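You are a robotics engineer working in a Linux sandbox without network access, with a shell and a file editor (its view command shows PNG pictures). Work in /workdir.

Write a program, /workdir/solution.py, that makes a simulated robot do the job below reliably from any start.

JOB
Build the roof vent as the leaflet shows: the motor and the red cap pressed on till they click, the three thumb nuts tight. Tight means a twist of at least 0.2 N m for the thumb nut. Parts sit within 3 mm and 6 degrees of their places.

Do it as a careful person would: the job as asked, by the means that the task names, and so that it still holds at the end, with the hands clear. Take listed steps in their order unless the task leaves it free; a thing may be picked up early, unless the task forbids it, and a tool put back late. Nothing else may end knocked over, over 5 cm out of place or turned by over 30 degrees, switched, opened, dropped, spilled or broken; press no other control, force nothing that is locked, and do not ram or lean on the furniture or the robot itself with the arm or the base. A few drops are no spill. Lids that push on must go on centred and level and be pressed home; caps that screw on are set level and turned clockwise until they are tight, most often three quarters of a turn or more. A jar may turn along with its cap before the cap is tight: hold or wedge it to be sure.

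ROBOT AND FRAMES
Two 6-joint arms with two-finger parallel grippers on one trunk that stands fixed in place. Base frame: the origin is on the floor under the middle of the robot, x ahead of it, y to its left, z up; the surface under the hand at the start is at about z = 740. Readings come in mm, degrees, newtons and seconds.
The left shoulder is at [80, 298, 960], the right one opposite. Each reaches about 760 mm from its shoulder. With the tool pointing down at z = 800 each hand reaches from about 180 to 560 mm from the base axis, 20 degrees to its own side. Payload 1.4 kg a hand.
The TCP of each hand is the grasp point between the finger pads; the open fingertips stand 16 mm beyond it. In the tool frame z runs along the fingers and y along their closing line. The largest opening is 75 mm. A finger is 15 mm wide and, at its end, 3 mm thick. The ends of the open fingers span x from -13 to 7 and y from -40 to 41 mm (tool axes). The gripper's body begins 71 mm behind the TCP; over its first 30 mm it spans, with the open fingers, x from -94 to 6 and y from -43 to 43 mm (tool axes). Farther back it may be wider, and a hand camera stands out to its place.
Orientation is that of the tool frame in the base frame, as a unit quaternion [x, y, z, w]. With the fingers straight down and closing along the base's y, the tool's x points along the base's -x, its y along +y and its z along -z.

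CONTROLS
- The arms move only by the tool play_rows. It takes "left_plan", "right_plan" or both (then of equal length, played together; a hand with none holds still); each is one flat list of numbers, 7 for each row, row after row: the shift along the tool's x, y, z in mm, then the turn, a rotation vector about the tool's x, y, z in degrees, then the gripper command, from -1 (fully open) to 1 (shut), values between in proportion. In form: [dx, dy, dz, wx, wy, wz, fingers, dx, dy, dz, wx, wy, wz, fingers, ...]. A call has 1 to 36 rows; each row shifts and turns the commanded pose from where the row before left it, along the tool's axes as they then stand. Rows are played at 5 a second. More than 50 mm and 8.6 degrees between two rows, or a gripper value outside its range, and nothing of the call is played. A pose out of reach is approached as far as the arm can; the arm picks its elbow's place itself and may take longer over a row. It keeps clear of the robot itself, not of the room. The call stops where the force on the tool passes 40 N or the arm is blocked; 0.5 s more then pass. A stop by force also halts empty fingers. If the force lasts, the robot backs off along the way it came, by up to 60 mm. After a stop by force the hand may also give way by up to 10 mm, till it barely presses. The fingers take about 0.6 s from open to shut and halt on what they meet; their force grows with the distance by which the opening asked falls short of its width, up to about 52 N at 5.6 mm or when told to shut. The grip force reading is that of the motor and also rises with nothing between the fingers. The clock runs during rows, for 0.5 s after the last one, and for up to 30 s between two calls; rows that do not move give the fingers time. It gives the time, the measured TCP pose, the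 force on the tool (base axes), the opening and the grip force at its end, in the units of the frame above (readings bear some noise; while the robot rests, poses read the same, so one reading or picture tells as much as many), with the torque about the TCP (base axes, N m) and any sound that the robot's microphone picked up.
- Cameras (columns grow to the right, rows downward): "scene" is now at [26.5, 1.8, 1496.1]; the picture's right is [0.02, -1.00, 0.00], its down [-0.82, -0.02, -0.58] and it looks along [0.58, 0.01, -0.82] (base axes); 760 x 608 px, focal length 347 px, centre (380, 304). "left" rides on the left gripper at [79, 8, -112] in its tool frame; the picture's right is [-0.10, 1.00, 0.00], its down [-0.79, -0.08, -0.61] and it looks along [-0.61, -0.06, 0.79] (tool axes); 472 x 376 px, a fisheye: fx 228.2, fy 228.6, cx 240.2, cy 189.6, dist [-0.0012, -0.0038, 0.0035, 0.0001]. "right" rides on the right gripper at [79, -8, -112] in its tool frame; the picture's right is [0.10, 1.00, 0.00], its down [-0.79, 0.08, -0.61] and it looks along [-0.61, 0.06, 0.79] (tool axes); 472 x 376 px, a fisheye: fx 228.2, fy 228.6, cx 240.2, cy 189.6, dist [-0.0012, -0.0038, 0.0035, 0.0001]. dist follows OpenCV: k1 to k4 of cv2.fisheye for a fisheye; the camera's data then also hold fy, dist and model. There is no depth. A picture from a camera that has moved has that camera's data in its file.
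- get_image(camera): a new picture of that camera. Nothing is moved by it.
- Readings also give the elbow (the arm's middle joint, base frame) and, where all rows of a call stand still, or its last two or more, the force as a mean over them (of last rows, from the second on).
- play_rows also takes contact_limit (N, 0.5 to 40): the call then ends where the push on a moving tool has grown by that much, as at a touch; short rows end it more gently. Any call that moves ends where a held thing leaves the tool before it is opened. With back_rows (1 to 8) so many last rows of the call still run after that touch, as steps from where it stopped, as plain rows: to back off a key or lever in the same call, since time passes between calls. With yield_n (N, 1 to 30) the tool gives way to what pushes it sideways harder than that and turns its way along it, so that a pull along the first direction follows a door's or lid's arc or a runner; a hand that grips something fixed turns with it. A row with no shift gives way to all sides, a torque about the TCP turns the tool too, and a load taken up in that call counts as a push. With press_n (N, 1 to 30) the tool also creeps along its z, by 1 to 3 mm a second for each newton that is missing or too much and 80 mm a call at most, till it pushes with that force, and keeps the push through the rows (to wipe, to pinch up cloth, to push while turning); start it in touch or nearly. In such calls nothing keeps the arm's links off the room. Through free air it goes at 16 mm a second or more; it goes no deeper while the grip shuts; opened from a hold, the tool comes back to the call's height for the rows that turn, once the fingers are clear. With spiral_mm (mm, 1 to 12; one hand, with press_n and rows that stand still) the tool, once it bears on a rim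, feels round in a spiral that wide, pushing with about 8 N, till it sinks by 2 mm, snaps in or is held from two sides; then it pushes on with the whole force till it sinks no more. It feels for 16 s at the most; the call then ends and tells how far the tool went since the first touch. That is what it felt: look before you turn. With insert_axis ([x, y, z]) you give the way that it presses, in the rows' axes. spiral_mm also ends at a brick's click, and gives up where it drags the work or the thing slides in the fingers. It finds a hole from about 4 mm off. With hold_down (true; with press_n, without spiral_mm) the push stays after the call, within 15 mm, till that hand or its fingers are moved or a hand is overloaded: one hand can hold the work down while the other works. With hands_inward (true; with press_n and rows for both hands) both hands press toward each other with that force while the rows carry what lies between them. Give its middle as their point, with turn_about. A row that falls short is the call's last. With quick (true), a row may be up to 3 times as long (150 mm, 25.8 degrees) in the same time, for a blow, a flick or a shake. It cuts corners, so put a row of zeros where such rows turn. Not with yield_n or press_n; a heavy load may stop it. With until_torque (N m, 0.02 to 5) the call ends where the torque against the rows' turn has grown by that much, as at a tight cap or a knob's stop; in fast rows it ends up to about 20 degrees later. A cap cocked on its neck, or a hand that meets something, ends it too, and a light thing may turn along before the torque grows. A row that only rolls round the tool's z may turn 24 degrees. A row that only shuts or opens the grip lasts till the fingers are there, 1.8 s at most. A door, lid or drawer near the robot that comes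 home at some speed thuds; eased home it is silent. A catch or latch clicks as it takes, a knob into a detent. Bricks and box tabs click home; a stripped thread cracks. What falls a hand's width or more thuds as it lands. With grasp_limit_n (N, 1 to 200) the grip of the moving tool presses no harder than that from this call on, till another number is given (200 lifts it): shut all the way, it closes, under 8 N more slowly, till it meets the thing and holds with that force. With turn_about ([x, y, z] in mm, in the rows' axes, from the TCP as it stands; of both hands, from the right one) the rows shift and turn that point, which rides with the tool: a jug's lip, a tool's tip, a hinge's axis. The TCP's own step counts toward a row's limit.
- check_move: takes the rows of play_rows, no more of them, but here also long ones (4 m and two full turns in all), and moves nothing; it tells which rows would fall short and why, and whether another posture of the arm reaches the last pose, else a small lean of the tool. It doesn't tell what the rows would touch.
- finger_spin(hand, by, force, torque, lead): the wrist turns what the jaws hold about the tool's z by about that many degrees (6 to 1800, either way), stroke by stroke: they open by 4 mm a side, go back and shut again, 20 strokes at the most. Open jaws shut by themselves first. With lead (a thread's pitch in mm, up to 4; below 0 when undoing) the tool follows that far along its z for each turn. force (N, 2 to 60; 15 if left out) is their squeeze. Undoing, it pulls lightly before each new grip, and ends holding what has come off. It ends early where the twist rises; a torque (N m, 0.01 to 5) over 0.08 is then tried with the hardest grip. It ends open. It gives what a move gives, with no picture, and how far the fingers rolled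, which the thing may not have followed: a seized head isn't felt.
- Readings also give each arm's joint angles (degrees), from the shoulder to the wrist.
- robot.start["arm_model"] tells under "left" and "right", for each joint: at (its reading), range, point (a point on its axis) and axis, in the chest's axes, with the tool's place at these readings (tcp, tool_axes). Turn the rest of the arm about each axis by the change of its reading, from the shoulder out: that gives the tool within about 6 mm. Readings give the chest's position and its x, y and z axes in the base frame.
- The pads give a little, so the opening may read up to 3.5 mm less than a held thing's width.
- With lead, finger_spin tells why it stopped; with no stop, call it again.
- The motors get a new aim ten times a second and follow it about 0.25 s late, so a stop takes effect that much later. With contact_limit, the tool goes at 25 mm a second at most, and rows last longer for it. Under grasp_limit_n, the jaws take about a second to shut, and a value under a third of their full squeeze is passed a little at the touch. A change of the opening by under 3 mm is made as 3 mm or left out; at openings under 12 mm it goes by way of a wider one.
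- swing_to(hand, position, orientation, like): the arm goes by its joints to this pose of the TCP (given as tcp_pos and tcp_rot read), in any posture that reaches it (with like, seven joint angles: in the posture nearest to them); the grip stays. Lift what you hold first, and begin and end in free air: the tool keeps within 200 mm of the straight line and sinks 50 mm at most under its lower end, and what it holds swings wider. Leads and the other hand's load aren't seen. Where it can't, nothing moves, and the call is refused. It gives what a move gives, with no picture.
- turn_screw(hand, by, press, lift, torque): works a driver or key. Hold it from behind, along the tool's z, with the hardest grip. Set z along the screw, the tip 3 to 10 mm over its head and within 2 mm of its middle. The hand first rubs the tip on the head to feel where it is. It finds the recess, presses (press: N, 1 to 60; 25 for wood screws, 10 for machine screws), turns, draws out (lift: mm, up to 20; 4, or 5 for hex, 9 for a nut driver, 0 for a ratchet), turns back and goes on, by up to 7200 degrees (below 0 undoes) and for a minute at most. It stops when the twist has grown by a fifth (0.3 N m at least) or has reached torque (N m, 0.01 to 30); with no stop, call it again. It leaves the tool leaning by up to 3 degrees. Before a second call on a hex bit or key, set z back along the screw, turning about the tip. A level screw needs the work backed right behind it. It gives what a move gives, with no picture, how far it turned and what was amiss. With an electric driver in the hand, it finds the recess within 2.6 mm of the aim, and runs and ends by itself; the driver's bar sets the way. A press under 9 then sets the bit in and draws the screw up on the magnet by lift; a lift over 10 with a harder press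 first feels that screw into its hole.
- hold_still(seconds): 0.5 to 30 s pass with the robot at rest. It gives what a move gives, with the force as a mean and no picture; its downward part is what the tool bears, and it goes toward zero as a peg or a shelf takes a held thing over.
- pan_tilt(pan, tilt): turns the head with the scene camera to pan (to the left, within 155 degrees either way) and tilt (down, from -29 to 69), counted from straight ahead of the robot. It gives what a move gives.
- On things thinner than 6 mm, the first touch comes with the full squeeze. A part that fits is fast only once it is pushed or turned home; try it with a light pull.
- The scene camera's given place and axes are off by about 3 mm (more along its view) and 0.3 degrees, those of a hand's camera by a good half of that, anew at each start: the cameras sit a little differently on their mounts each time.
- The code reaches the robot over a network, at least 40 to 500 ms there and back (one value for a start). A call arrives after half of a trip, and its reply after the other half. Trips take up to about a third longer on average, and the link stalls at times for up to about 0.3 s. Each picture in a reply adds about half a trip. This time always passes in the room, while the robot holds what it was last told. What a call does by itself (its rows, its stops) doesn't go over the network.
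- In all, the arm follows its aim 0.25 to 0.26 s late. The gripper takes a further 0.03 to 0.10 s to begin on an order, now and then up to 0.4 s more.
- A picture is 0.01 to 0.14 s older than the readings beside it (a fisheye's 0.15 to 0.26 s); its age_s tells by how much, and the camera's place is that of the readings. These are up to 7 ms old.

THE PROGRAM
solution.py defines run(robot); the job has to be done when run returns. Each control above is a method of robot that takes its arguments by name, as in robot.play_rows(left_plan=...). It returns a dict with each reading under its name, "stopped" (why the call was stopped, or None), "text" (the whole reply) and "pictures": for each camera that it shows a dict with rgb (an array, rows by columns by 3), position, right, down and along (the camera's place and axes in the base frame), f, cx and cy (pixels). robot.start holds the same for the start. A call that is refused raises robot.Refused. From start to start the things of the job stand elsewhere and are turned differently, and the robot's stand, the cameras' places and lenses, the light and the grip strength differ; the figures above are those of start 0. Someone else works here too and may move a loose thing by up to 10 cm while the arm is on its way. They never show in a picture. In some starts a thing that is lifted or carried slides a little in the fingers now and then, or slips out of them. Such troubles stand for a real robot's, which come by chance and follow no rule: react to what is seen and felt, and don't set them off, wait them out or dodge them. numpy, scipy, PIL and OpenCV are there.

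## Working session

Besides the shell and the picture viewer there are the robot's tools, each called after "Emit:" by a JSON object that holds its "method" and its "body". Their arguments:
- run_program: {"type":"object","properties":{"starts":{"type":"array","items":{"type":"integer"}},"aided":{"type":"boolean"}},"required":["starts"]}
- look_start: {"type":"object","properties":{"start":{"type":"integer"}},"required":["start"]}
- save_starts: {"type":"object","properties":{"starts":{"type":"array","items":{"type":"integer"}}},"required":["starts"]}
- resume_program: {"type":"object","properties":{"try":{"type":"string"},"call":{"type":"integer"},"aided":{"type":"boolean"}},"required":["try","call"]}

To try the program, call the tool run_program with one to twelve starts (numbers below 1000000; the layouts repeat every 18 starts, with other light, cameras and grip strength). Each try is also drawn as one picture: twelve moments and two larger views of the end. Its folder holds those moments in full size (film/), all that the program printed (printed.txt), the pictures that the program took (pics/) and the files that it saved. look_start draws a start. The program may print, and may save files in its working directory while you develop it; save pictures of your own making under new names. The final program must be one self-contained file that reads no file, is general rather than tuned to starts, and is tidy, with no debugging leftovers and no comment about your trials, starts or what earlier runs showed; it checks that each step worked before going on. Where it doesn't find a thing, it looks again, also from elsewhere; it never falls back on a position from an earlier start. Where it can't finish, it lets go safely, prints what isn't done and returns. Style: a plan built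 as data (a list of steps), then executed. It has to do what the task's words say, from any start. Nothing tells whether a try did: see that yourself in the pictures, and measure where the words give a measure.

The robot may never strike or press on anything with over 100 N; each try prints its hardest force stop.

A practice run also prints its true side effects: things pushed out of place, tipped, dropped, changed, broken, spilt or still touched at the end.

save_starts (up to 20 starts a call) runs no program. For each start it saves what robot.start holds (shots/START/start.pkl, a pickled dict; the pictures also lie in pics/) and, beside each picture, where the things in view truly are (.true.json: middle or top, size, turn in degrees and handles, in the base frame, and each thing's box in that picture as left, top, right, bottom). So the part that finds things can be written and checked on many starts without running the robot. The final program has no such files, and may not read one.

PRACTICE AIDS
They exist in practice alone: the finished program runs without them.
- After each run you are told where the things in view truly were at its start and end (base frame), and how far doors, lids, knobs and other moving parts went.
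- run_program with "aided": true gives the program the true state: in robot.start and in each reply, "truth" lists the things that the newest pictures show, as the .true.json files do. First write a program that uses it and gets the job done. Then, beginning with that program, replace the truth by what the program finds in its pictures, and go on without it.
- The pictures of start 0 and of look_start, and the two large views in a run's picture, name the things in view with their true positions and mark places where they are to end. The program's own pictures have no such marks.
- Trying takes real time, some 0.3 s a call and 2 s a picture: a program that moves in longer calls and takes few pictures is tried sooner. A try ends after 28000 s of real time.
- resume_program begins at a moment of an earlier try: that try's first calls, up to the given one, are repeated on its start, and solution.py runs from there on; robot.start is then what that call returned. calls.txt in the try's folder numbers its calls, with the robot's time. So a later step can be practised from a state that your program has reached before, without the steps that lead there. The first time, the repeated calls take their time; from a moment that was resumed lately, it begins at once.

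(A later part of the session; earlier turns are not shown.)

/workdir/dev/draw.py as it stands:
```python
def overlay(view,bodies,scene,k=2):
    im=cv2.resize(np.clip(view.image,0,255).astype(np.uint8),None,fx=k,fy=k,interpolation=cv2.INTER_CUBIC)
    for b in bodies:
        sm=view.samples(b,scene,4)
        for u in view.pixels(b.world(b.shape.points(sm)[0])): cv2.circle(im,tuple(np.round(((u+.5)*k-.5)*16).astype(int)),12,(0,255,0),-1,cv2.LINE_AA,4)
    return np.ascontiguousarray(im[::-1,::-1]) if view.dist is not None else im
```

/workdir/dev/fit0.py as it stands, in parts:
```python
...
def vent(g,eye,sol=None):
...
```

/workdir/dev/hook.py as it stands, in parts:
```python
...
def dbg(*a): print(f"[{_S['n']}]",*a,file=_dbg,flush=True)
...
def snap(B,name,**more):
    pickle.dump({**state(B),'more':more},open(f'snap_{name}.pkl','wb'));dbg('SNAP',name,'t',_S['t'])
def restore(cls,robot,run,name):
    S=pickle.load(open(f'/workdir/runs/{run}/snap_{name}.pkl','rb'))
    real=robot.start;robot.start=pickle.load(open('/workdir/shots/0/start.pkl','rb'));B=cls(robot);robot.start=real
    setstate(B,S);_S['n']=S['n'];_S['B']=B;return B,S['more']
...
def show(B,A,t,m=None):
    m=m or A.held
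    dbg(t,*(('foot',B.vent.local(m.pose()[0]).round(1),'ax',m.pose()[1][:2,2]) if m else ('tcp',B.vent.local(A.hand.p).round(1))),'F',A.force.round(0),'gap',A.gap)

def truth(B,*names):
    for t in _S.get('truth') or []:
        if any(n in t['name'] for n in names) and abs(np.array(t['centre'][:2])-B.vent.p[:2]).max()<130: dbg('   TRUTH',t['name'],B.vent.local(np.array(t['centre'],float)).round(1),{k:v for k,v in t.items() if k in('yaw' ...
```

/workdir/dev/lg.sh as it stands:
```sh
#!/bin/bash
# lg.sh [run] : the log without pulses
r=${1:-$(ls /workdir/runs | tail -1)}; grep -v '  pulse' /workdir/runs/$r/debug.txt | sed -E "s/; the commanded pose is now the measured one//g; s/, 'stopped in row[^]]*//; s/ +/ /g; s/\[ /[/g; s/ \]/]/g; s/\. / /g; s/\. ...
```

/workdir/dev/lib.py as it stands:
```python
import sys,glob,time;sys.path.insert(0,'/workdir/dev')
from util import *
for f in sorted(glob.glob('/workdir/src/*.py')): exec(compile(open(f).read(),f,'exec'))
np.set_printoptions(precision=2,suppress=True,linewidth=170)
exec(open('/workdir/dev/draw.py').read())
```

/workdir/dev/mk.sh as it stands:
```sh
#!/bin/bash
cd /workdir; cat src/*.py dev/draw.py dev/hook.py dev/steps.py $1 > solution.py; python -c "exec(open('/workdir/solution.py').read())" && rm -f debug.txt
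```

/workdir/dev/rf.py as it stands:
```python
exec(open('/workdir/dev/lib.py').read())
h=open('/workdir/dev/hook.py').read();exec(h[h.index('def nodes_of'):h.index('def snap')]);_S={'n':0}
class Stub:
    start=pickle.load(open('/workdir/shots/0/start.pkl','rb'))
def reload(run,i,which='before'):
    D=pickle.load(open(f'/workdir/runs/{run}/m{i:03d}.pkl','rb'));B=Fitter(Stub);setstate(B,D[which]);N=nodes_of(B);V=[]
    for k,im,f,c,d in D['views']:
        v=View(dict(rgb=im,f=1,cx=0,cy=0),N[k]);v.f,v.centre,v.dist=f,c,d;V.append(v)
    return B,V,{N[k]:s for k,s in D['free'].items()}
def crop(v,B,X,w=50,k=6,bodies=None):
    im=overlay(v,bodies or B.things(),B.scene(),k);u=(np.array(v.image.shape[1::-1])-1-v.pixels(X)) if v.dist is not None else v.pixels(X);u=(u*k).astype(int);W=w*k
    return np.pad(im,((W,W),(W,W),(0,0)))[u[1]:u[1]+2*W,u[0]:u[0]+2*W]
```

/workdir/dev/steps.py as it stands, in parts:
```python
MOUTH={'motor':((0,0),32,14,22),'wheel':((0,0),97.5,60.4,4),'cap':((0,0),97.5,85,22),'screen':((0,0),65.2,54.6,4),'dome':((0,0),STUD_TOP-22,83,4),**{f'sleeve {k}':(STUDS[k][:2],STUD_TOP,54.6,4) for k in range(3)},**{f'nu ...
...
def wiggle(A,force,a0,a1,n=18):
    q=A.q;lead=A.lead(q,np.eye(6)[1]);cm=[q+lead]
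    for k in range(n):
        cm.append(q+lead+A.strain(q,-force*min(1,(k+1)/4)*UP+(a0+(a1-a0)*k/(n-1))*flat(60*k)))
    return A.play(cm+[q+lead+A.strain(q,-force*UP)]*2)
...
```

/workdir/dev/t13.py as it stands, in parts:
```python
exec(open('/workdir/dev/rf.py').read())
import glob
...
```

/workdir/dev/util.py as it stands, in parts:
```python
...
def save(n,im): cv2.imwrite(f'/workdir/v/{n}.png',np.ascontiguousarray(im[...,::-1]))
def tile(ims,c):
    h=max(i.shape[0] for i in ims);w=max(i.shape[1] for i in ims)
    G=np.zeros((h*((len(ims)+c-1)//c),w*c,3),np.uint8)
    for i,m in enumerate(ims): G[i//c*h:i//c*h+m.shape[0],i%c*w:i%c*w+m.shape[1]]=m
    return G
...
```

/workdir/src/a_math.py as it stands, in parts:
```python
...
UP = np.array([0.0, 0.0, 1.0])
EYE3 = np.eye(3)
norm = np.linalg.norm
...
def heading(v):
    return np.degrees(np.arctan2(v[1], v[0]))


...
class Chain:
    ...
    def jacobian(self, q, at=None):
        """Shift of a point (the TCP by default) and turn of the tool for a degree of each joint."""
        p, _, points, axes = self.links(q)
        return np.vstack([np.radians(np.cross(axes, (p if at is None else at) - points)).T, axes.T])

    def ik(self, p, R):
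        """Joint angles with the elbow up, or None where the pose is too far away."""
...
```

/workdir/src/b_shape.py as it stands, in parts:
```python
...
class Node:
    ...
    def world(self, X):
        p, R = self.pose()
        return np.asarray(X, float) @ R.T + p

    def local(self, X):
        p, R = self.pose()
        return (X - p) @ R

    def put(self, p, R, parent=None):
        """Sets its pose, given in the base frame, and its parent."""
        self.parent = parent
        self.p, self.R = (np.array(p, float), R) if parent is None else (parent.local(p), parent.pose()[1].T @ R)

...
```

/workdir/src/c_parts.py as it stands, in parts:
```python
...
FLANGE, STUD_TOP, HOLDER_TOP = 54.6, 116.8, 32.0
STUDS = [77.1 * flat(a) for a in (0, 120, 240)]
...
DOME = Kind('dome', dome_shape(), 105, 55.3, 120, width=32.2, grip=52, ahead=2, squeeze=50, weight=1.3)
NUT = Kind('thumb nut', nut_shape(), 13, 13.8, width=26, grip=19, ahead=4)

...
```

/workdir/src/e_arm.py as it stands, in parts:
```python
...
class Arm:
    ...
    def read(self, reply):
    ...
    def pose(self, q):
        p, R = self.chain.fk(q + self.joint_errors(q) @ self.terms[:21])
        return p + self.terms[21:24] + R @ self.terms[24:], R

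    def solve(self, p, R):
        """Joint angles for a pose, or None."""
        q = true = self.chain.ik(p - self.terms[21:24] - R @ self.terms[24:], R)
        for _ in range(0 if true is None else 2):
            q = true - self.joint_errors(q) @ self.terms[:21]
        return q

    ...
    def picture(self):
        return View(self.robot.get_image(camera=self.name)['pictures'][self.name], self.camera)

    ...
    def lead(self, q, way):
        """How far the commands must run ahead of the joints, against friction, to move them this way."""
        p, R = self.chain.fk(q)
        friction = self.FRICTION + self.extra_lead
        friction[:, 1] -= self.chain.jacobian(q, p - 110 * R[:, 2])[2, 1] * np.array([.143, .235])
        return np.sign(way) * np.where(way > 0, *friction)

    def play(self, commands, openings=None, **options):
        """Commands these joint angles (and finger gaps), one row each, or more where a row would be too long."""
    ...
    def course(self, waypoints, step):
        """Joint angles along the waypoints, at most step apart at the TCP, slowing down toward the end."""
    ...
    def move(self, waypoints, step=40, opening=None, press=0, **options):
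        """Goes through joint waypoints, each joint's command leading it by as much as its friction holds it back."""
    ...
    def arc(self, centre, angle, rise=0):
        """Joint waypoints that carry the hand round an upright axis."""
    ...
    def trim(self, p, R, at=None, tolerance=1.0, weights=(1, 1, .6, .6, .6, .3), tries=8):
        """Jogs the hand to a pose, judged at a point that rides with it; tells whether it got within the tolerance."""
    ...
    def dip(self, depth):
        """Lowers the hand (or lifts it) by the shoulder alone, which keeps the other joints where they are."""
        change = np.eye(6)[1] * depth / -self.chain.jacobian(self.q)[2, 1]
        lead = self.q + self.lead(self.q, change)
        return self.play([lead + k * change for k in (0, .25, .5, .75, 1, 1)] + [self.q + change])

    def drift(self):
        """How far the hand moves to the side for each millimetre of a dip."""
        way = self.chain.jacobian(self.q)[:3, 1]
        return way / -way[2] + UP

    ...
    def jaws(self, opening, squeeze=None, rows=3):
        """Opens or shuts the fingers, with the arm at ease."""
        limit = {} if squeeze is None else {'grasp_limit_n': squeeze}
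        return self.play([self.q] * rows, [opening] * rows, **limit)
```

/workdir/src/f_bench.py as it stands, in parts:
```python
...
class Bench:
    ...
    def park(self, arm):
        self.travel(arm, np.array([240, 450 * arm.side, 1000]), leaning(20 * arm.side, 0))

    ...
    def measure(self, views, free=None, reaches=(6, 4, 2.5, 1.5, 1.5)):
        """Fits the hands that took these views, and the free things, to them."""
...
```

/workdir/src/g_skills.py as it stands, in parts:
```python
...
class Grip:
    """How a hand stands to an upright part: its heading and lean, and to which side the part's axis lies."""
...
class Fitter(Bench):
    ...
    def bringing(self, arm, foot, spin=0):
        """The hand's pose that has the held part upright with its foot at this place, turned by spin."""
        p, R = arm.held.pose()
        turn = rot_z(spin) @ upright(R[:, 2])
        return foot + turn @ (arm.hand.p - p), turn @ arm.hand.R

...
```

Emit:
{"method": "resume_program", "body": {"try": "017_start0", "call": 262, "aided": true}}

```text
start 0: the program ran to its end; ended at 589 s after 33 calls; force stops 0; side effects: vent nut2 is still touched; picture: runs/019_start0/film.png
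truly, at the start (base frame, mm): fan wheel middle [627.0, 190.0, 752.0], turned -73.0 degrees; fly screen middle [667.0, 397.0, 764.0], turned -61.0 degrees; vent dome middle [559.0, -236.0, 768.0], turned -93.0 degrees; spacer sleeve middle [479.0, 293.0, 777.0], turned -80.0 degrees; spacer sleeve middle [488.0, 244.0, 777.0], turned -80.0 degrees; spacer sleeve middle [496.0, 195.0, 777.0], turned -80.0 degrees; fan motor middle [467.0, 344.0, 786.0], turned -80.0 degrees; shaft cap middle [411.0, 334.0, 761.0], turned -80.0 degrees; thumb nut middle [424.0, 284.0, 759.0], turned -80.0 degrees; thumb nut middle [432.0, 235.0, 759.0], turned -80.0 degrees; thumb nut middle [441.0, 185.0, 759.0], turned -80.0 degrees; parts board middle [456.0, 264.0, 752.0], turned -80.0 degrees
truly, at the end (base frame, mm): vent dome middle [580.0, 1.0, 854.0], turned -90.0 degrees; spacer sleeve middle [541.0, -67.0, 821.0], turned -116.0 degrees; spacer sleeve middle [541.0, 67.0, 821.0], turned -127.0 degrees; thumb nut middle [425.0, 284.0, 759.0], turned -81.0 degrees; thumb nut middle [433.0, 234.0, 759.0], turned -80.0 degrees; thumb nut middle [541.0, 61.0, 866.0], turned -155.0 degrees; parts board middle [456.0, 264.0, 752.0], turned -81.0 degrees; leaflet middle [864.0, -22.0, 873.0], turned -77.0 degrees
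```

```bash
cd /workdir && dev/lg.sh | grep -vE '\] (trim)' | sed -n '8,50p' | cut -c1-180
```

```text
[270] jaws (0, 40, 7) gap 25.8 grip 36.6 F [-0 0 0]
[271] move l to [442 194 795] err [0.4 -0.3 -1.9] dq [-0 -6 -1 6 -0 -0] eq [0 0.5 -0.3 0.1 -0 -0.1] F [1 -1 0] gap 25.8
[272] move l to [542 76 889] err [-2.8 1.1 -4.6] dq [11 11 -45 35 8 8] eq [-0 0.2 0.2 0.4 -0.2 -0] F [-0 -0 -1] gap 25.8
[274] M3 l[-0.4 0.3 0.2][0.2 0 0] r[-0.2 0.2 0.1][-0.1 -0 0] nut 0[0.9 -0.1 -1.5][0.1 -1.2 -0.1] 0.61/34 vent 0.94/313
[274] first foot [-43.3 69.1 127.1] ax [-0 -0] F [-0 -0 -1] gap 25.8
[274] TRUTH thumb nut [-46.4 60.2 133] {'yaw': -81.0, 'tilt': 1, 'foot_top_z': [865.0, 881.0]}
[274] SNAP nut0_over t 553.0
[279] M4 l[0.1 0.9 -0][0.1 0 0.1] r[-0 0 0.1][-0 0 -0] nut 0[0.4 -0.1 -0.6][0 -0.3 -0.1] 0.60/35 vent 0.95/317
[282] M5 l[-0.1 -0.1 0.2][0 0 -0] r[0 -0 0.1][-0 0 -0] nut 0[0.3 0.1 -0.4][-0.2 -0.1 0.1] 0.65/37 vent 0.95/317
[282] aligned foot [-39.2 66.9 119.7] ax [-0.02 0] F [-0 -0 -1] gap 25.8
[282] TRUTH thumb nut [-40.4 58.3 126] {'yaw': -81.0, 'tilt': 1, 'foot_top_z': [858.0, 873.0]}
[282] SNAP nut_al t 561.8
[283] dipped foot [-39.4 66.7 119.3] ax [-0.02 0] F [-1 2 1] gap 25.8
[284] wiggled foot [-39.7 66.9 118.1] ax [-0.02 0] F [-2 1 5] gap 25.8
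[286] M6 l[0.7 -0.2 1.5][-0.1 -0.2 0] r[0.1 -0 0.1][-0 0 -0] nut 0[0.3 0 -0.5][-0 0.1 -0] 0.59/34 vent 0.94/312
[286] seen foot [-39.5 66.9 119.7] ax [-0.02 0] F [-2 1 5] gap 25.8
[286] TRUTH thumb nut [-40.4 57.3 126] {'yaw': -81.0, 'tilt': 1, 'foot_top_z': [858.0, 873.0]}
[286] SNAP nut_in t 571.0
[287] move l to [544 74 877] err [1.5 0.6 1.2] dq [-5 1 -2 3 -20 -22] eq [0 0.1 -0.5 0.3 0.4 0.1] F [1 -0 2] gap 25.8
[287] turned foot [-38.4 66.8 120.6] ax [-0.02 0.01] F [1 -0 2] gap 25.8
[287] [0.03 0.05 -0.01]
[289] M7 l[-1 -0.3 -0.7][0.2 0.1 -0] r[0.1 -0 0][-0 0 -0] nut 0[0.3 0.1 -0.4][0 0.3 -0.1] 0.64/36 vent 0.94/314
[289] seen foot [-39.7 66.9 119.9] ax [-0.01 0] F [1 -0 2] gap 25.8
[289] TRUTH thumb nut [-41.4 55.3 126] {'yaw': -106.0, 'tilt': 1, 'foot_top_z': [858.0, 873.0]}
[290] move l to [545 75 877] err [0.7 -0.1 -0.4] dq [-4 6 -12 16 -17 -25] eq [0.1 0.2 -0.3 0.2 0.4 0.3] F [0 -0 1] gap 25.8
[290] turned foot [-38.4 66.8 119.1] ax [-0.01 0.01] F [0 -0 1] gap 25.8
[290] [0.04 0.02 0.02]
[292] M8 l[-0.2 -0.1 0.6][0.1 -0 -0] r[0.1 -0.1 0][-0 0 -0] nut 0[-0.3 0 0.4][0.1 0 -0.2] 0.55/36 vent 0.96/320
[292] seen foot [-38.4 66.3 119.7] ax [-0.01 0.01] F [0 -0 1] gap 25.8
[292] TRUTH thumb nut [-42.4 54.3 126] {'yaw': -130.0, 'tilt': 1, 'foot_top_z': [858.0, 873.0]}
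[293] move l to [546 75 876] err [-0.4 -0.5 0.3] dq [-2 15 -29 33 -10 -31] eq [0.1 -0.3 0.6 -0.5 0.1 0.5] F [-4 0 -1] gap 25.8
[293] turned foot [-38.5 65.8 119.1] ax [-0 0.01] F [-4 0 -1] gap 25.8
[293] [-0.01 -0.04 -0.02]
[295] M9 l[0.8 -0.4 0.2][0.1 -0.1 0.1] r[0.1 -0.1 0][-0 0 -0] nut 0[-1.4 -0.1 2.7][-0.1 0.2 0.2] 0.62/43 vent 0.95/317
[295] seen foot [-38 62.6 118.3] ax [-0.01 0] F [-4 0 -1] gap 25.8
[295] TRUTH thumb nut [-43.4 53.3 126] {'yaw': -155.0, 'tilt': 1, 'foot_top_z': [858.0, 874.0]}
[295] SNAP nut_turned t 588.2
[295] END robot t 588.2 real 136 cpu 11
```

```bash
cd /workdir && cat > dev/cr.py <<'E'
exec(open('/workdir/dev/rf.py').read())
run,name,w=sys.argv[1],sys.argv[2],int(sys.argv[3]);ims=[]
for i in sys.argv[4:]:
    B,V,F=reload(run,int(i),'after');m=B.parts[name]
    for v in V: ims.append(cv2.putText(np.ascontiguousarray(crop(v,B,m.world([0,0,m.kind.height/2]),w,190//w)),i,(5,25),0,.8,(255,255,0),2))
save('a',tile(ims,5))
E
python dev/cr.py 019_start0 'nut 0' 30 1 2 3 5 8 9
```

```text
(no output)
```

View /workdir/v/a.png

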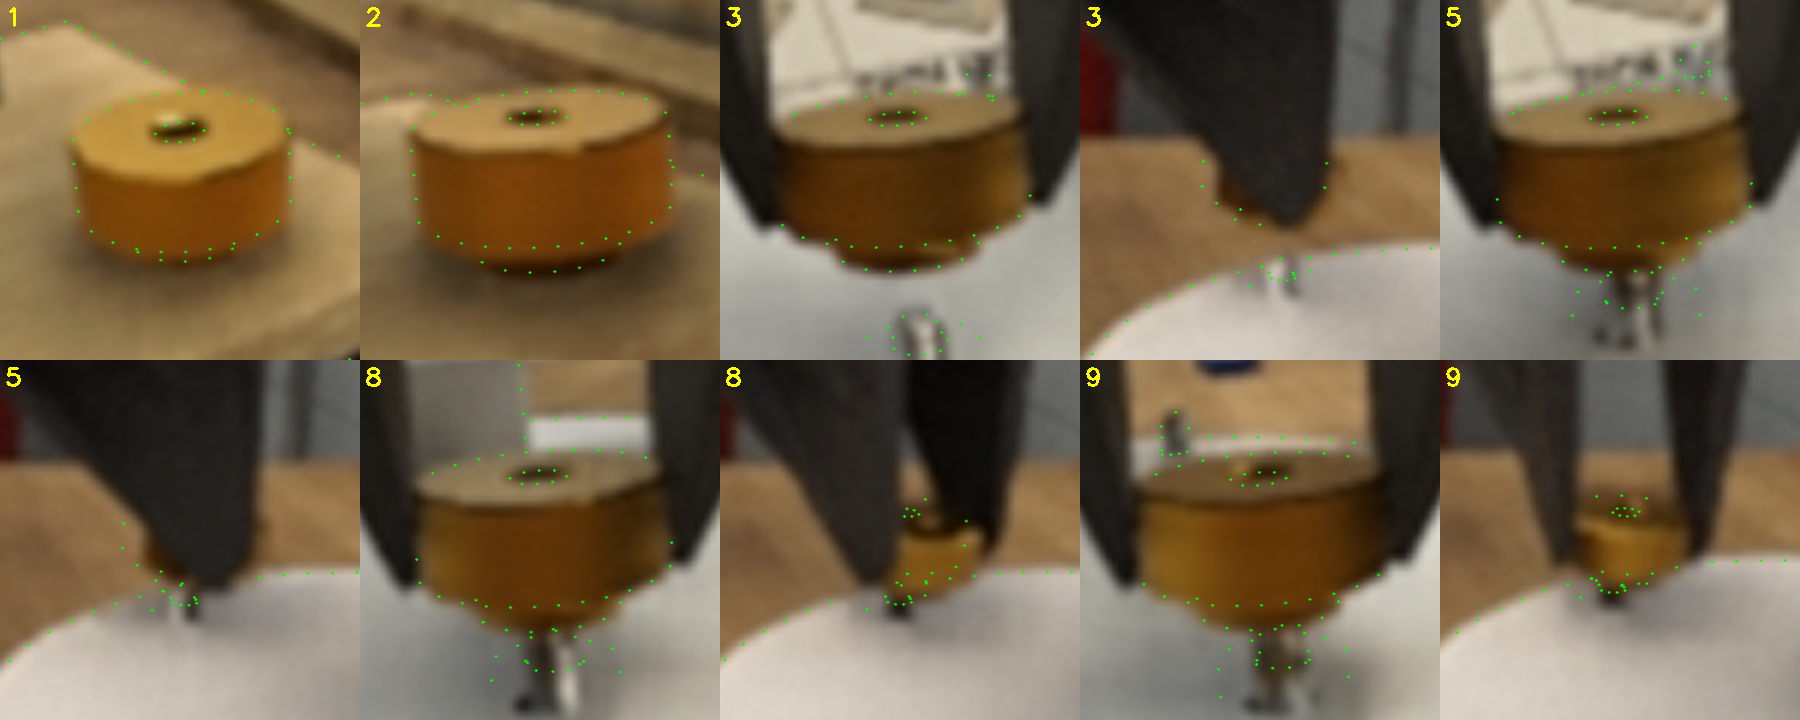

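```bash
cd /workdir && cat dev/ba2.py | cut -c1-260; python dev/cr.py 016_start0 cap 30 13 14 15 19;  cp v/a.png v/b.png; python dev/cr.py 017_start0 'sleeve 0' 47 7 8 9 10; python - <<'E'
import cv2,numpy as np,sys
sys.path.insert(0,'/workdir/dev');from util import *
save('a',tile([cv2.imread(f'/workdir/v/{n}.png')[...,::-1] for n in 'ba'],1))
E
```

```text
exec(open('/workdir/dev/shapes0.py').read())
import json,os
g=dict(G)
if os.path.exists('g2.pkl'): g.update(pickle.load(open('g2.pkl','rb')))
S=shapes(g);views=[];vent=Node(S['vent'],(g.get('vx',575),g.get('vy',0),740),name='vent');g.setdefault('vx',575.);g.setdefault('vy',0.)
for run in ['005_start0']+[f'004_start{s}' for s in range(9)]:
    P=pics(load(run));T={}
    for d in P:
        for t in (d['truth']['things'] if isinstance(d['truth'],dict) else d['truth']): T[(t['name'],tuple(t['centre']))]=t
    B=[vent]+[Node(S[t['name']],(*t['centre'][:2],t['foot_top_z'][0]),rot_z(t['yaw']),name=t['name']) for t in T.values() if t['name'] in S]
    for i,d in enumerate(P):
        if d['cam']=='scene' or (run[2]=='5' and i in(1,2,3,12,14,16)): continue
        h=d['cam'];cam=Node(None,d['position'],camR(d));rd=d['read'];hand=Node(S['palm'],rd[h+'_tcp_pos'],Rotation.from_quat(rd[h+'_tcp_rot']).as_matrix(),name='hand');hand.attach(cam)
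        F=[Node(S['finger%d'%s],(0,s*rd[h+'_finger_gap']/2,0),parent=hand,name='hand') for s in(1,-1)]
        for f,s in zip(F,(1,-1)): f.key='finger%d'%s
        v=View(d,cam);sc=B+[hand]+F;v.B=B;v.sc=sc;v.tag=(run,i);v.read=(cam.p,cam.R);v.rd=rd;v.h=h
        for blur,rg,st in ((3.5,8,1),(2,1.5,.5)):
            gs=grid(0,0,0,(rg,st),(rg,st),(min(rg,4),st*2));gs[:,3:]=gs[:,3:]@cam.R.T
            r=sweep(v,B,sc,cam.p,gs,blur,9);cam.R=rot(gs[r.argmax(),3:]).T@cam.R
        f=Fit([v],B,sc,{cam:(12,12,12,3,3,3)},(7,5,4,3,2));v.f0=f
        views.append(v)
pickle.dump([(v.node.p,v.node.R) for v in views],open('views.pkl','wb'))
keys=[k for k in g if k[0]!='f' and k not in('sh','lh','nh','ch','hh','rh','kh','bz','nc','mc','kc','rl','dr2')]+['bz','hh','rh','kh','lh','nh','ch','sh']
def setg(gg):
    S=shapes(gg);vent.p=np.array([gg['vx'],gg['vy'],740]);return S
for reach in (4,3,3,2,2,1.5,1.5):
    S=setg(g);SS=[shapes({**g,k:g[k]+1e-2}) for k in keys]
    for v in views:
        for b in v.B: b.shape=S[b.name]
    H=np.eye(len(keys))*.3;bb=np.zeros(len(keys));loc=[];res={}
    for v in views:
        c=v.node;M=[m for b in v.B if (m:=Fit.match(v,b,v.sc,reach))]
        X=np.vstack([m[1].world(m[2]) for m in M]);U=np.vstack([m[3] for m in M]);N=np.vstack([m[4] for m in M]);tr=np.concatenate([m[5] for m in M])
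        p0,R0=c.p,c.R
        def rs(X,x):
            c.p,c.R=p0+x[:3],rot(x[3:])@R0;return ((v.pixels(X)-U)*N).sum(1)
        z=np.zeros(6);Jc=np.stack([rs(X,1e-3*e) for e in np.eye(6)],1);r=rs(X,z);Jc=(Jc-r[:,None])/1e-3
        JX=np.stack([(rs(X+1e-3*e,z)-r)/1e-3 for e in np.eye(3)],1);Jg=[]
        for k,Sk in zip(keys,SS):
            dX=[]
            for m in M:
                b=m[1]
                if k in('vx','vy'): dX.append(0*m[2]+(b is vent)*np.array([k=='vx',k=='vy',0])*1e-2)
                elif len(Sk[b.name].vertices)==len(b.shape.vertices): dX.append((Sk[b.name].points(m[6])[0]-m[2])@b.R.T)
                else: dX.append(0*m[2])
            Jg.append((np.vstack(dX)*JX).sum(1)/1e-2)
        Jg=np.array(Jg).T;sc=max(reach/4,.35);w=tr/(sc**2+r**2)
        A=np.linalg.inv(Jc.T@(Jc*w[:,None])+np.eye(6)*.02);Bm=Jc.T@(Jg*w[:,None]);bc=Jc.T@(w*r)
        H+=Jg.T@(Jg*w[:,None])-Bm.T@A@Bm;bb+=Jg.T@(w*r)-Bm.T@A@bc;loc.append((A,Bm,bc));o=0
        for m in M: res.setdefault(m[1].name,[]).extend(r[o:o+len(m[2])]);o+=len(m[2])
    d=-np.linalg.solve(H,bb)*1.3
    for k,x in zip(keys,d): g[k]+=x
    for v,(A,Bm,bc) in zip(views,loc):
        x=-A@(bc+Bm@d);v.node.p=v.node.p+x[:3];v.node.R=rot(x[3:])@v.node.R
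print({k:round(float(x),1) for k,x in g.items()});print({k:np.median(np.abs(x)).round(2).item() for k,x in res.items()})
pickle.dump(g,open('g2.pkl','wb'));S=setg(g);out=[]
for v in views:
    for b in v.B: b.shape=S[b.name]
    f=Fit([v],v.B,v.sc,{v.node:(5,5,5,2,2,2)},(2,1.5));v.q=sum(f.count.values())/max(1,sum(len(m[2]) for m in f.matches))
    out.append((v.tag,v.h,v.rd,v.read,(v.node.p,v.node.R),f.spread[v.node],v.q))
pickle.dump(out,open('fixes.pkl','wb'));print('quality',np.sort([v.q for v in views])[::6])
W={v.tag:v for v in views}
save('a',tile([overlay(W['005_start0',i],W['005_start0',i].B+W['005_start0',i].sc[-2:],W['005_start0',i].sc,2.5)[380:940,230:860] for i in (9,10,23,7,13,29)],3))Traceback (most recent call last):
  File "/workdir/dev/cr.py", line 4, in <module>
    B,V,F=reload(run,int(i),'after');m=B.parts[name]
          ~~~~~~^^^^^^^^^^^^^^^^^^^^
  File "<string>", line 6, in reload
FileNotFoundError: [Errno 2] No such file or directory: '/workdir/runs/016_start0/m019.pkl'
```

View /workdir/v/a.png

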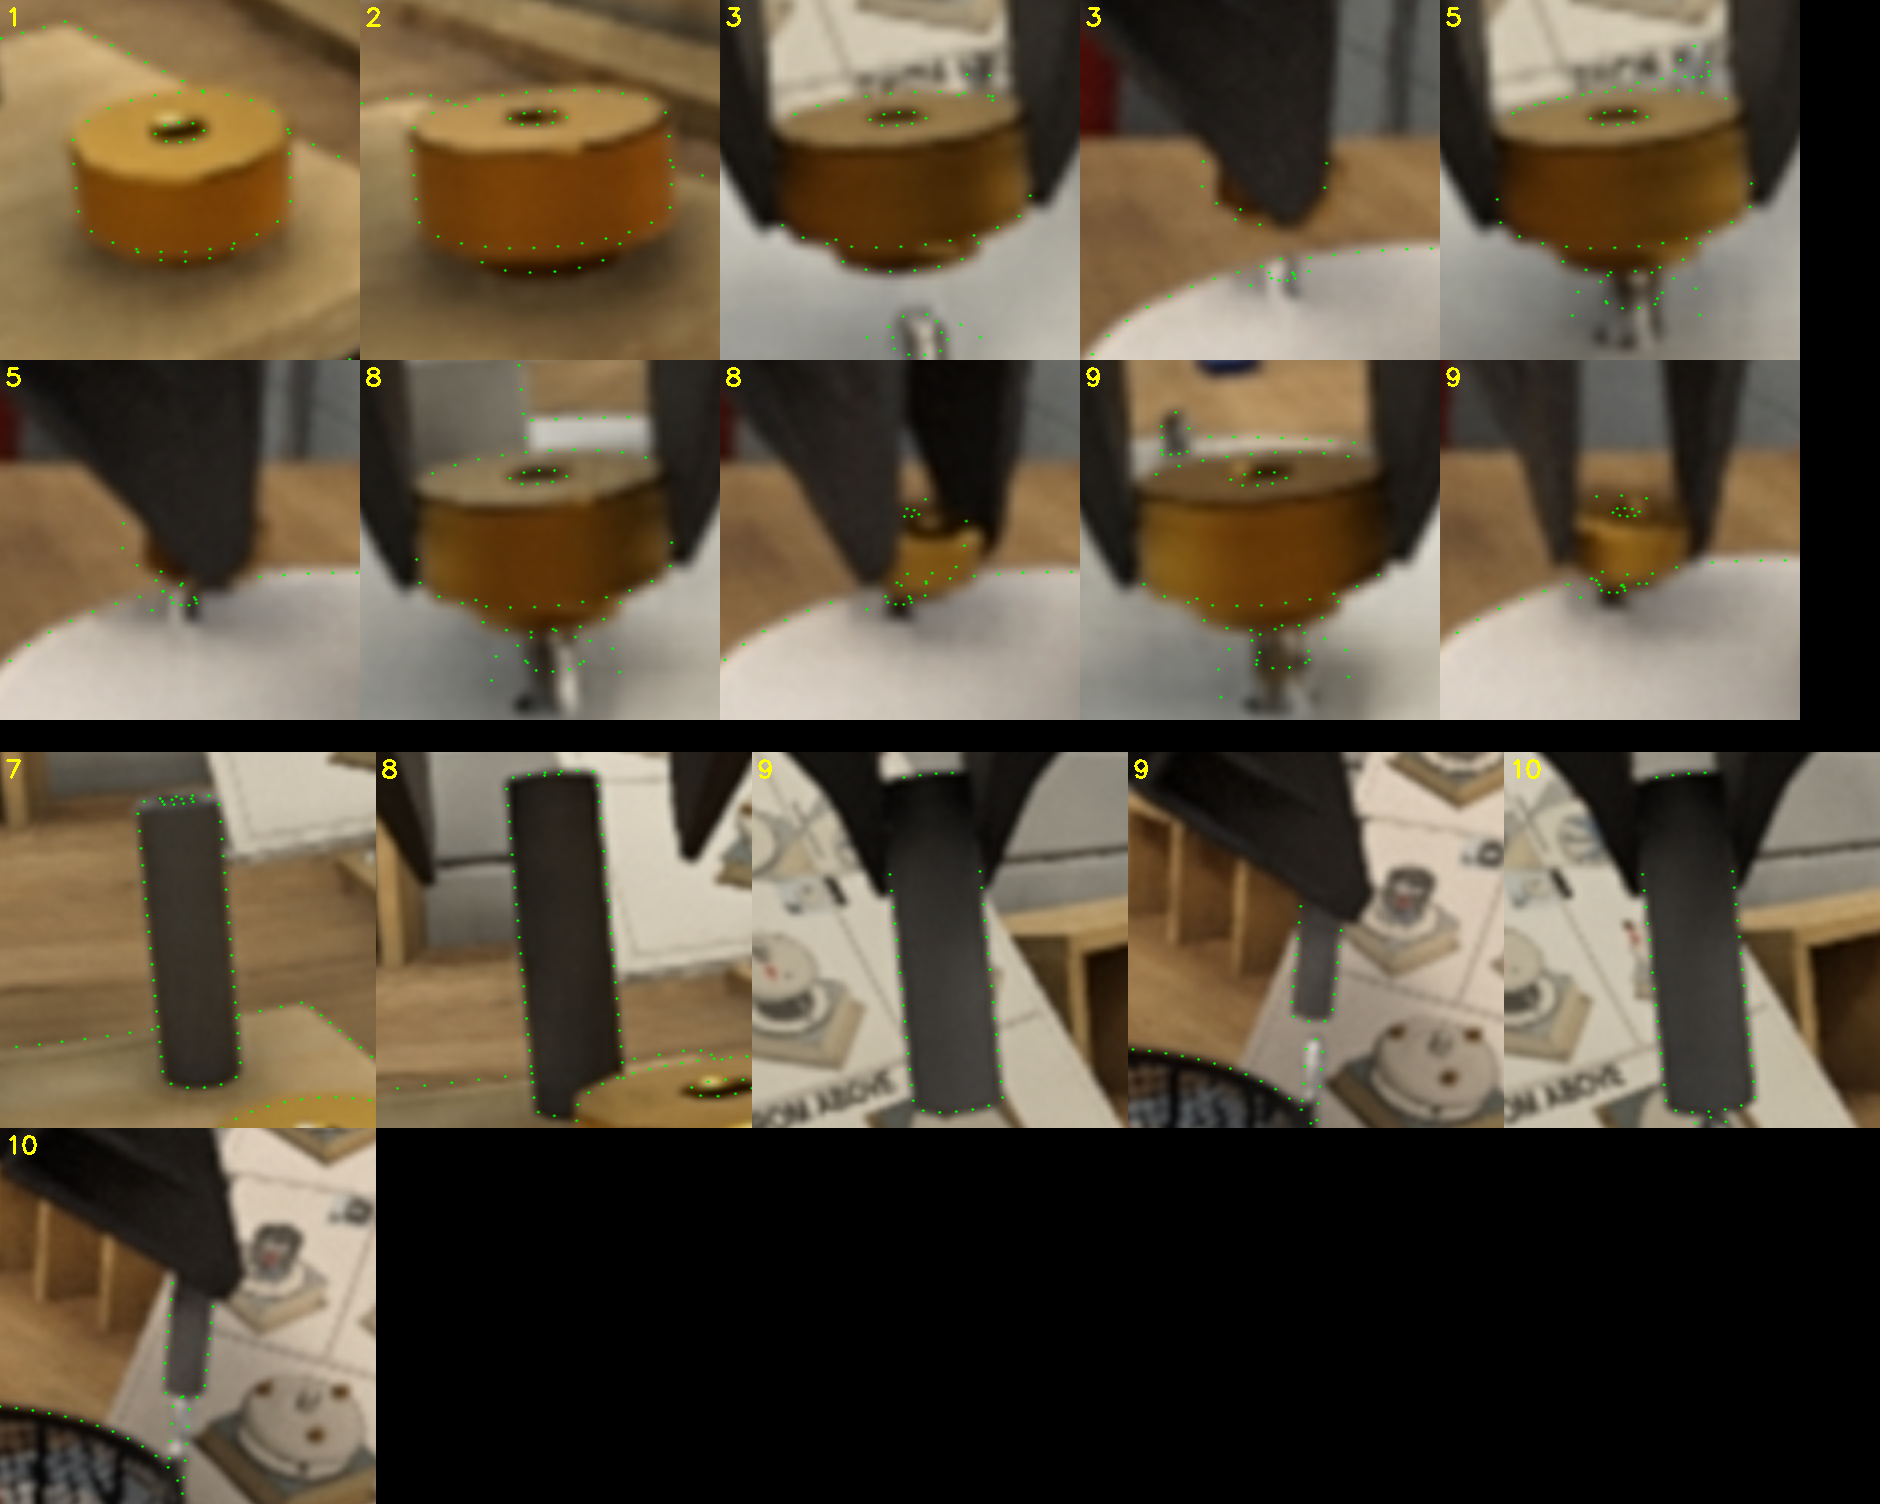

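```bash
cd /workdir && cat > dev/x5.py <<'E'
@guarded
def run(robot):
    B,_=restore(Fitter,robot,'019_start0','nut_al');L,R=B.arms
    name='nut 0';m=B.parts[name];mouth=B.vent.world(STUDS[1]+STUD_TOP*UP);MOUTH[name]=MOUTH['nut 1']
    m.put(m.pose()[0]+[3.4,-1.2,-1],m.pose()[1],L.hand);IN=(.01,)*6
    look=lambda:(B.measure([L.picture(),R.picture()],{m:IN}),show(B,L,'seen'),truth(B,'nut'))
    L.trim(*B.bringing(L,mouth+3.5*UP-2.5*L.drift()),m.pose()[0],.9,(1,1,.4,.6,.6,.2));look()
    L.dip(B.vent.local(m.pose()[0])[2]-STUD_TOP+3);show(B,L,'dipped')
    wiggle(L,3,1.5,3.5);show(B,L,'wiggled');look();snap(B,'nut_in')
    for i in range(3):
        L.move(L.arc(m.pose()[0],-25),15,press=3);show(B,L,'turned');dbg(L.torque)
        look()
    snap(B,'nut_turned')
E
dev/mk.sh dev/x5.py
```

```text
(no output)
```

Emit:
{"method": "resume_program", "body": {"try": "019_start0", "call": 282, "aided": true}}

```text
start 0: the program ran to its end; ended at 595 s after 18 calls; force stops 0; side effects: vent nut2 is still touched; picture: runs/020_start0/film.png
truly, at the start (base frame, mm): fan wheel middle [627.0, 190.0, 752.0], turned -73.0 degrees; fly screen middle [667.0, 397.0, 764.0], turned -61.0 degrees; vent dome middle [559.0, -236.0, 768.0], turned -93.0 degrees; spacer sleeve middle [479.0, 293.0, 777.0], turned -80.0 degrees; spacer sleeve middle [488.0, 244.0, 777.0], turned -80.0 degrees; spacer sleeve middle [496.0, 195.0, 777.0], turned -80.0 degrees; fan motor middle [467.0, 344.0, 786.0], turned -80.0 degrees; shaft cap middle [411.0, 334.0, 761.0], turned -80.0 degrees; thumb nut middle [424.0, 284.0, 759.0], turned -80.0 degrees; thumb nut middle [432.0, 235.0, 759.0], turned -80.0 degrees; thumb nut middle [441.0, 185.0, 759.0], turned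 -80.0 degrees; parts board middle [456.0, 264.0, 752.0], turned -80.0 degrees
truly, at the end (base frame, mm): vent dome middle [580.0, 1.0, 854.0], turned -90.0 degrees; spacer sleeve middle [541.0, -67.0, 821.0], turned -116.0 degrees; spacer sleeve middle [541.0, 67.0, 821.0], turned -127.0 degrees; thumb nut middle [425.0, 284.0, 759.0], turned -81.0 degrees; thumb nut middle [433.0, 234.0, 759.0], turned -80.0 degrees; thumb nut middle [540.0, 67.0, 863.0], turned -155.0 degrees; parts board middle [456.0, 264.0, 752.0], turned -81.0 degrees; leaflet middle [864.0, -22.0, 873.0], turned -77.0 degrees
```

```bash
cd /workdir && dev/lg.sh | grep -vE '\] (trim|M[0-9])' | cut -c1-180; python dev/cr.py 020_start0 'nut 0' 30 1 2 5
```

```text
[287] seen foot [-38.2 66.5 119.4] ax [-0.02 -0] F [1 -0 0] gap 25.8
[287] TRUTH thumb nut [-43.4 58.3 126] {'yaw': -81.0, 'tilt': 1, 'foot_top_z': [858.0, 874.0]}
[288] dipped foot [-38.9 67.1 116.2] ax [-0.01 -0] F [-2 1 2] gap 25.8
[289] wiggled foot [-39.4 67.6 114.6] ax [-0 -0.01] F [-2 1 7] gap 25.8
[291] seen foot [-39 66.8 116.4] ax [-0.01 -0] F [-2 1 7] gap 25.8
[291] TRUTH thumb nut [-44.4 59.3 123] {'yaw': -81.0, 'tilt': 0, 'foot_top_z': [856.0, 871.0]}
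[291] SNAP nut_in t 575.8
[292] move l to [542 77 874] err [0.6 -0.7 1.3] dq [-5 1 -2 3 -20 -22] eq [0.1 0.1 -0.6 0.6 0.5 0.6] F [1 -0 2] gap 25.8
[292] turned foot [-38.6 65.7 117.2] ax [-0 0] F [1 -0 2] gap 25.8
[292] [-0.13 0.06 0.05]
[294] seen foot [-38.9 67 116.5] ax [-0 -0] F [1 -0 2] gap 25.8
[294] TRUTH thumb nut [-44.4 59.3 123] {'yaw': -106.0, 'tilt': 0, 'foot_top_z': [856.0, 871.0]}
[295] move l to [544 78 875] err [-0 -0.3 -0] dq [-4 6 -12 16 -17 -25] eq [0.1 0.1 -0.2 0.1 0.5 0.7] F [-2 0 -0] gap 25.8
[295] turned foot [-38.8 65.9 116] ax [0 -0] F [-2 0 -0] gap 25.8
[295] [0.04 0.08 0.03]
[297] seen foot [-38.3 67.2 116.2] ax [0 -0] F [-2 0 -0] gap 25.8
[297] TRUTH thumb nut [-44.4 59.3 123] {'yaw': -130.0, 'tilt': 0, 'foot_top_z': [856.0, 871.0]}
[298] move l to [546 79 874] err [-0.6 0.2 0.1] dq [-2 15 -29 32 -10 -31] eq [0.1 0.2 -0.5 0.5 0.5 0.8] F [2 0 2] gap 25.8
[298] turned foot [-39.1 66.8 115.8] ax [0.01 -0.01] F [2 0 2] gap 25.8
[298] [0.04 0.06 0.09]
[300] seen foot [-38.3 67 115.8] ax [0.01 -0.01] F [2 0 2] gap 25.8
[300] TRUTH thumb nut [-44.4 59.3 123] {'yaw': -155.0, 'tilt': 0, 'foot_top_z': [856.0, 871.0]}
[300] SNAP nut_turned t 593.6
[300] END robot t 593.6 real 75 cpu 7
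```

View /workdir/v/a.png

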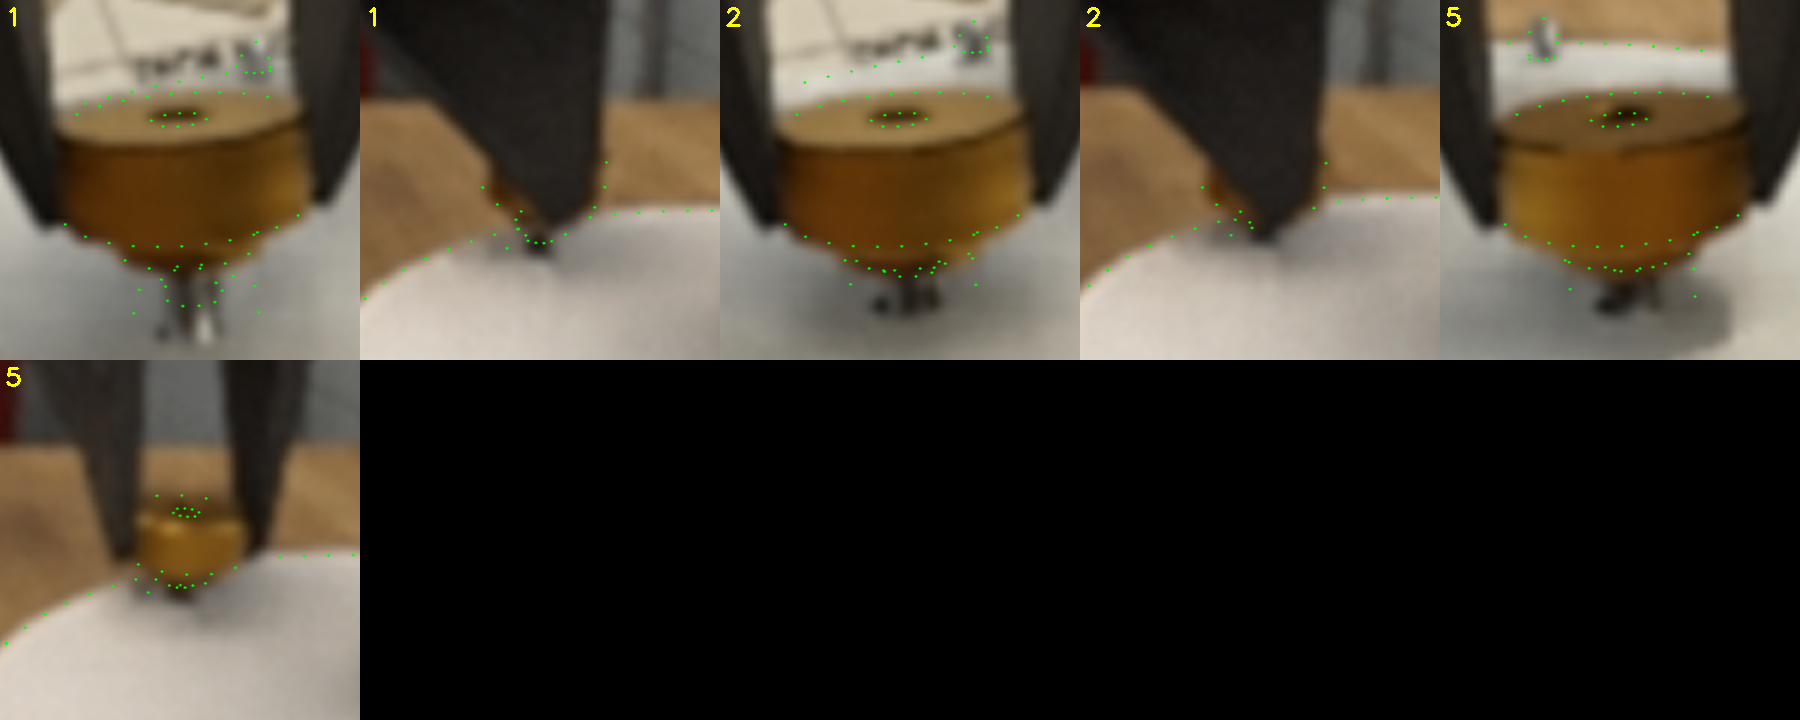

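```bash
cd /workdir && cat >> dev/steps.py <<'E'
def tnut(B,k):
    c=B.vent.world(STUDS[k]);T=[t for t in _S.get('truth') or [] if 'nut' in t['name'] and norm(t['centre'][:2]-c[:2])<25]
    return [(t['centre'],t['yaw'],t['foot_top_z'][0]) for t in T]
def wrench(A,way):
    lag=A.chain.ik(*A.aim)-A.q-A.lead(A.q,way)
    J=A.chain.jacobian(A.q);J[:3]*=57.3
    return np.linalg.solve(J.T,lag*A.STIFFNESS)*[1,1,1,1e-3,1e-3,1e-3]
def stroke(B,A,m,k,az0,az1,lean,squeeze,look=True):
    A.jaws(38,200);c=B.vent.world(STUDS[k]);z=m.pose()[0][2]
    foot=np.r_[c[:2],z];n=int(abs(az0-az1)/5)+1;now=heading(A.hand.R[:,1])-90
    A.move([A.solve(*Grip(a,lean).pose(NUT,foot+UP)) for a in np.linspace(now,az0,n)[1:]],40)
    if look:
        B.measure([A.picture()],{m:(.01,.01,.7,.01,.01,.01)});foot=m.pose()[0];dbg('NUT z',round(foot[2]-740,1),tnut(B,k))
    A.trim(*Grip(az0,lean).pose(NUT,foot),tolerance=1.8,weights=(.8,.8,1,.3,.3,.1))
    A.jaws(0,squeeze,6)
    qs=A.course(A.arc(foot,az1-az0),40);way=np.sign(np.diff(qs,axis=0))
    cm=[q+A.lead(q,w) for q,w in zip(qs[1:],way)]
    r=A.play(cm+cm[-1:]);dbg('STROKE gap',A.gap,'grip',r['left_grip_force'],'T',A.torque,'W',wrench(A,way[-1]),'eq',(qs[-1]-A.q).round(1),'z',B.vent.local(A.hand.p)[2].round(1),'t',r['t'])
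E
sed -i 's/width=26, grip=19, ahead=4/width=26, grip=20, ahead=4/' src/c_parts.py
cat > dev/x5.py <<'E'
@guarded
def run(robot):
    B,_=restore(Fitter,robot,'020_start0','nut_turned');L,R=B.arms
    m=B.parts['nut 0'];B.park(R);L.held=None;m.parent=B.vent;m.p=STUDS[1]+115.8*UP;m.R=EYE3
    for i in range(26):
        stroke(B,L,m,1,30,-90,45,15);snap(B,f's{i}')
E
dev/mk.sh dev/x5.py
```

```text
(no output)
```

Emit:
{"method": "resume_program", "body": {"try": "020_start0", "call": 300, "aided": true}}

```text
start 0: the program ran to its end; ended at 1033 s after 147 calls; force stops 0; side effects: vent nut2 is still touched; picture: runs/021_start0/film.png
truly, at the start (base frame, mm): fan wheel middle [627.0, 190.0, 752.0], turned -73.0 degrees; fly screen middle [667.0, 397.0, 764.0], turned -61.0 degrees; vent dome middle [559.0, -236.0, 768.0], turned -93.0 degrees; spacer sleeve middle [479.0, 293.0, 777.0], turned -80.0 degrees; spacer sleeve middle [488.0, 244.0, 777.0], turned -80.0 degrees; spacer sleeve middle [496.0, 195.0, 777.0], turned -80.0 degrees; fan motor middle [467.0, 344.0, 786.0], turned -80.0 degrees; shaft cap middle [411.0, 334.0, 761.0], turned -80.0 degrees; thumb nut middle [424.0, 284.0, 759.0], turned -80.0 degrees; thumb nut middle [432.0, 235.0, 759.0], turned -80.0 degrees; thumb nut middle [441.0, 185.0, 759.0], turned -80.0 degrees; parts board middle [456.0, 264.0, 752.0], turned -80.0 degrees
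truly, at the end (base frame, mm): fly screen middle [581.0, 0.0, 820.0], turned -115.0 degrees; vent dome middle [579.0, 1.0, 854.0], turned -90.0 degrees; spacer sleeve middle [540.0, -67.0, 821.0], turned -116.0 degrees; thumb nut middle [425.0, 284.0, 759.0], turned -81.0 degrees; thumb nut middle [433.0, 234.0, 759.0], turned -80.0 degrees; thumb nut middle [540.0, 67.0, 857.0], turned -103.0 degrees; parts board middle [456.0, 264.0, 752.0], turned -81.0 degrees; leaflet middle [864.0, -22.0, 873.0], turned -77.0 degrees
```

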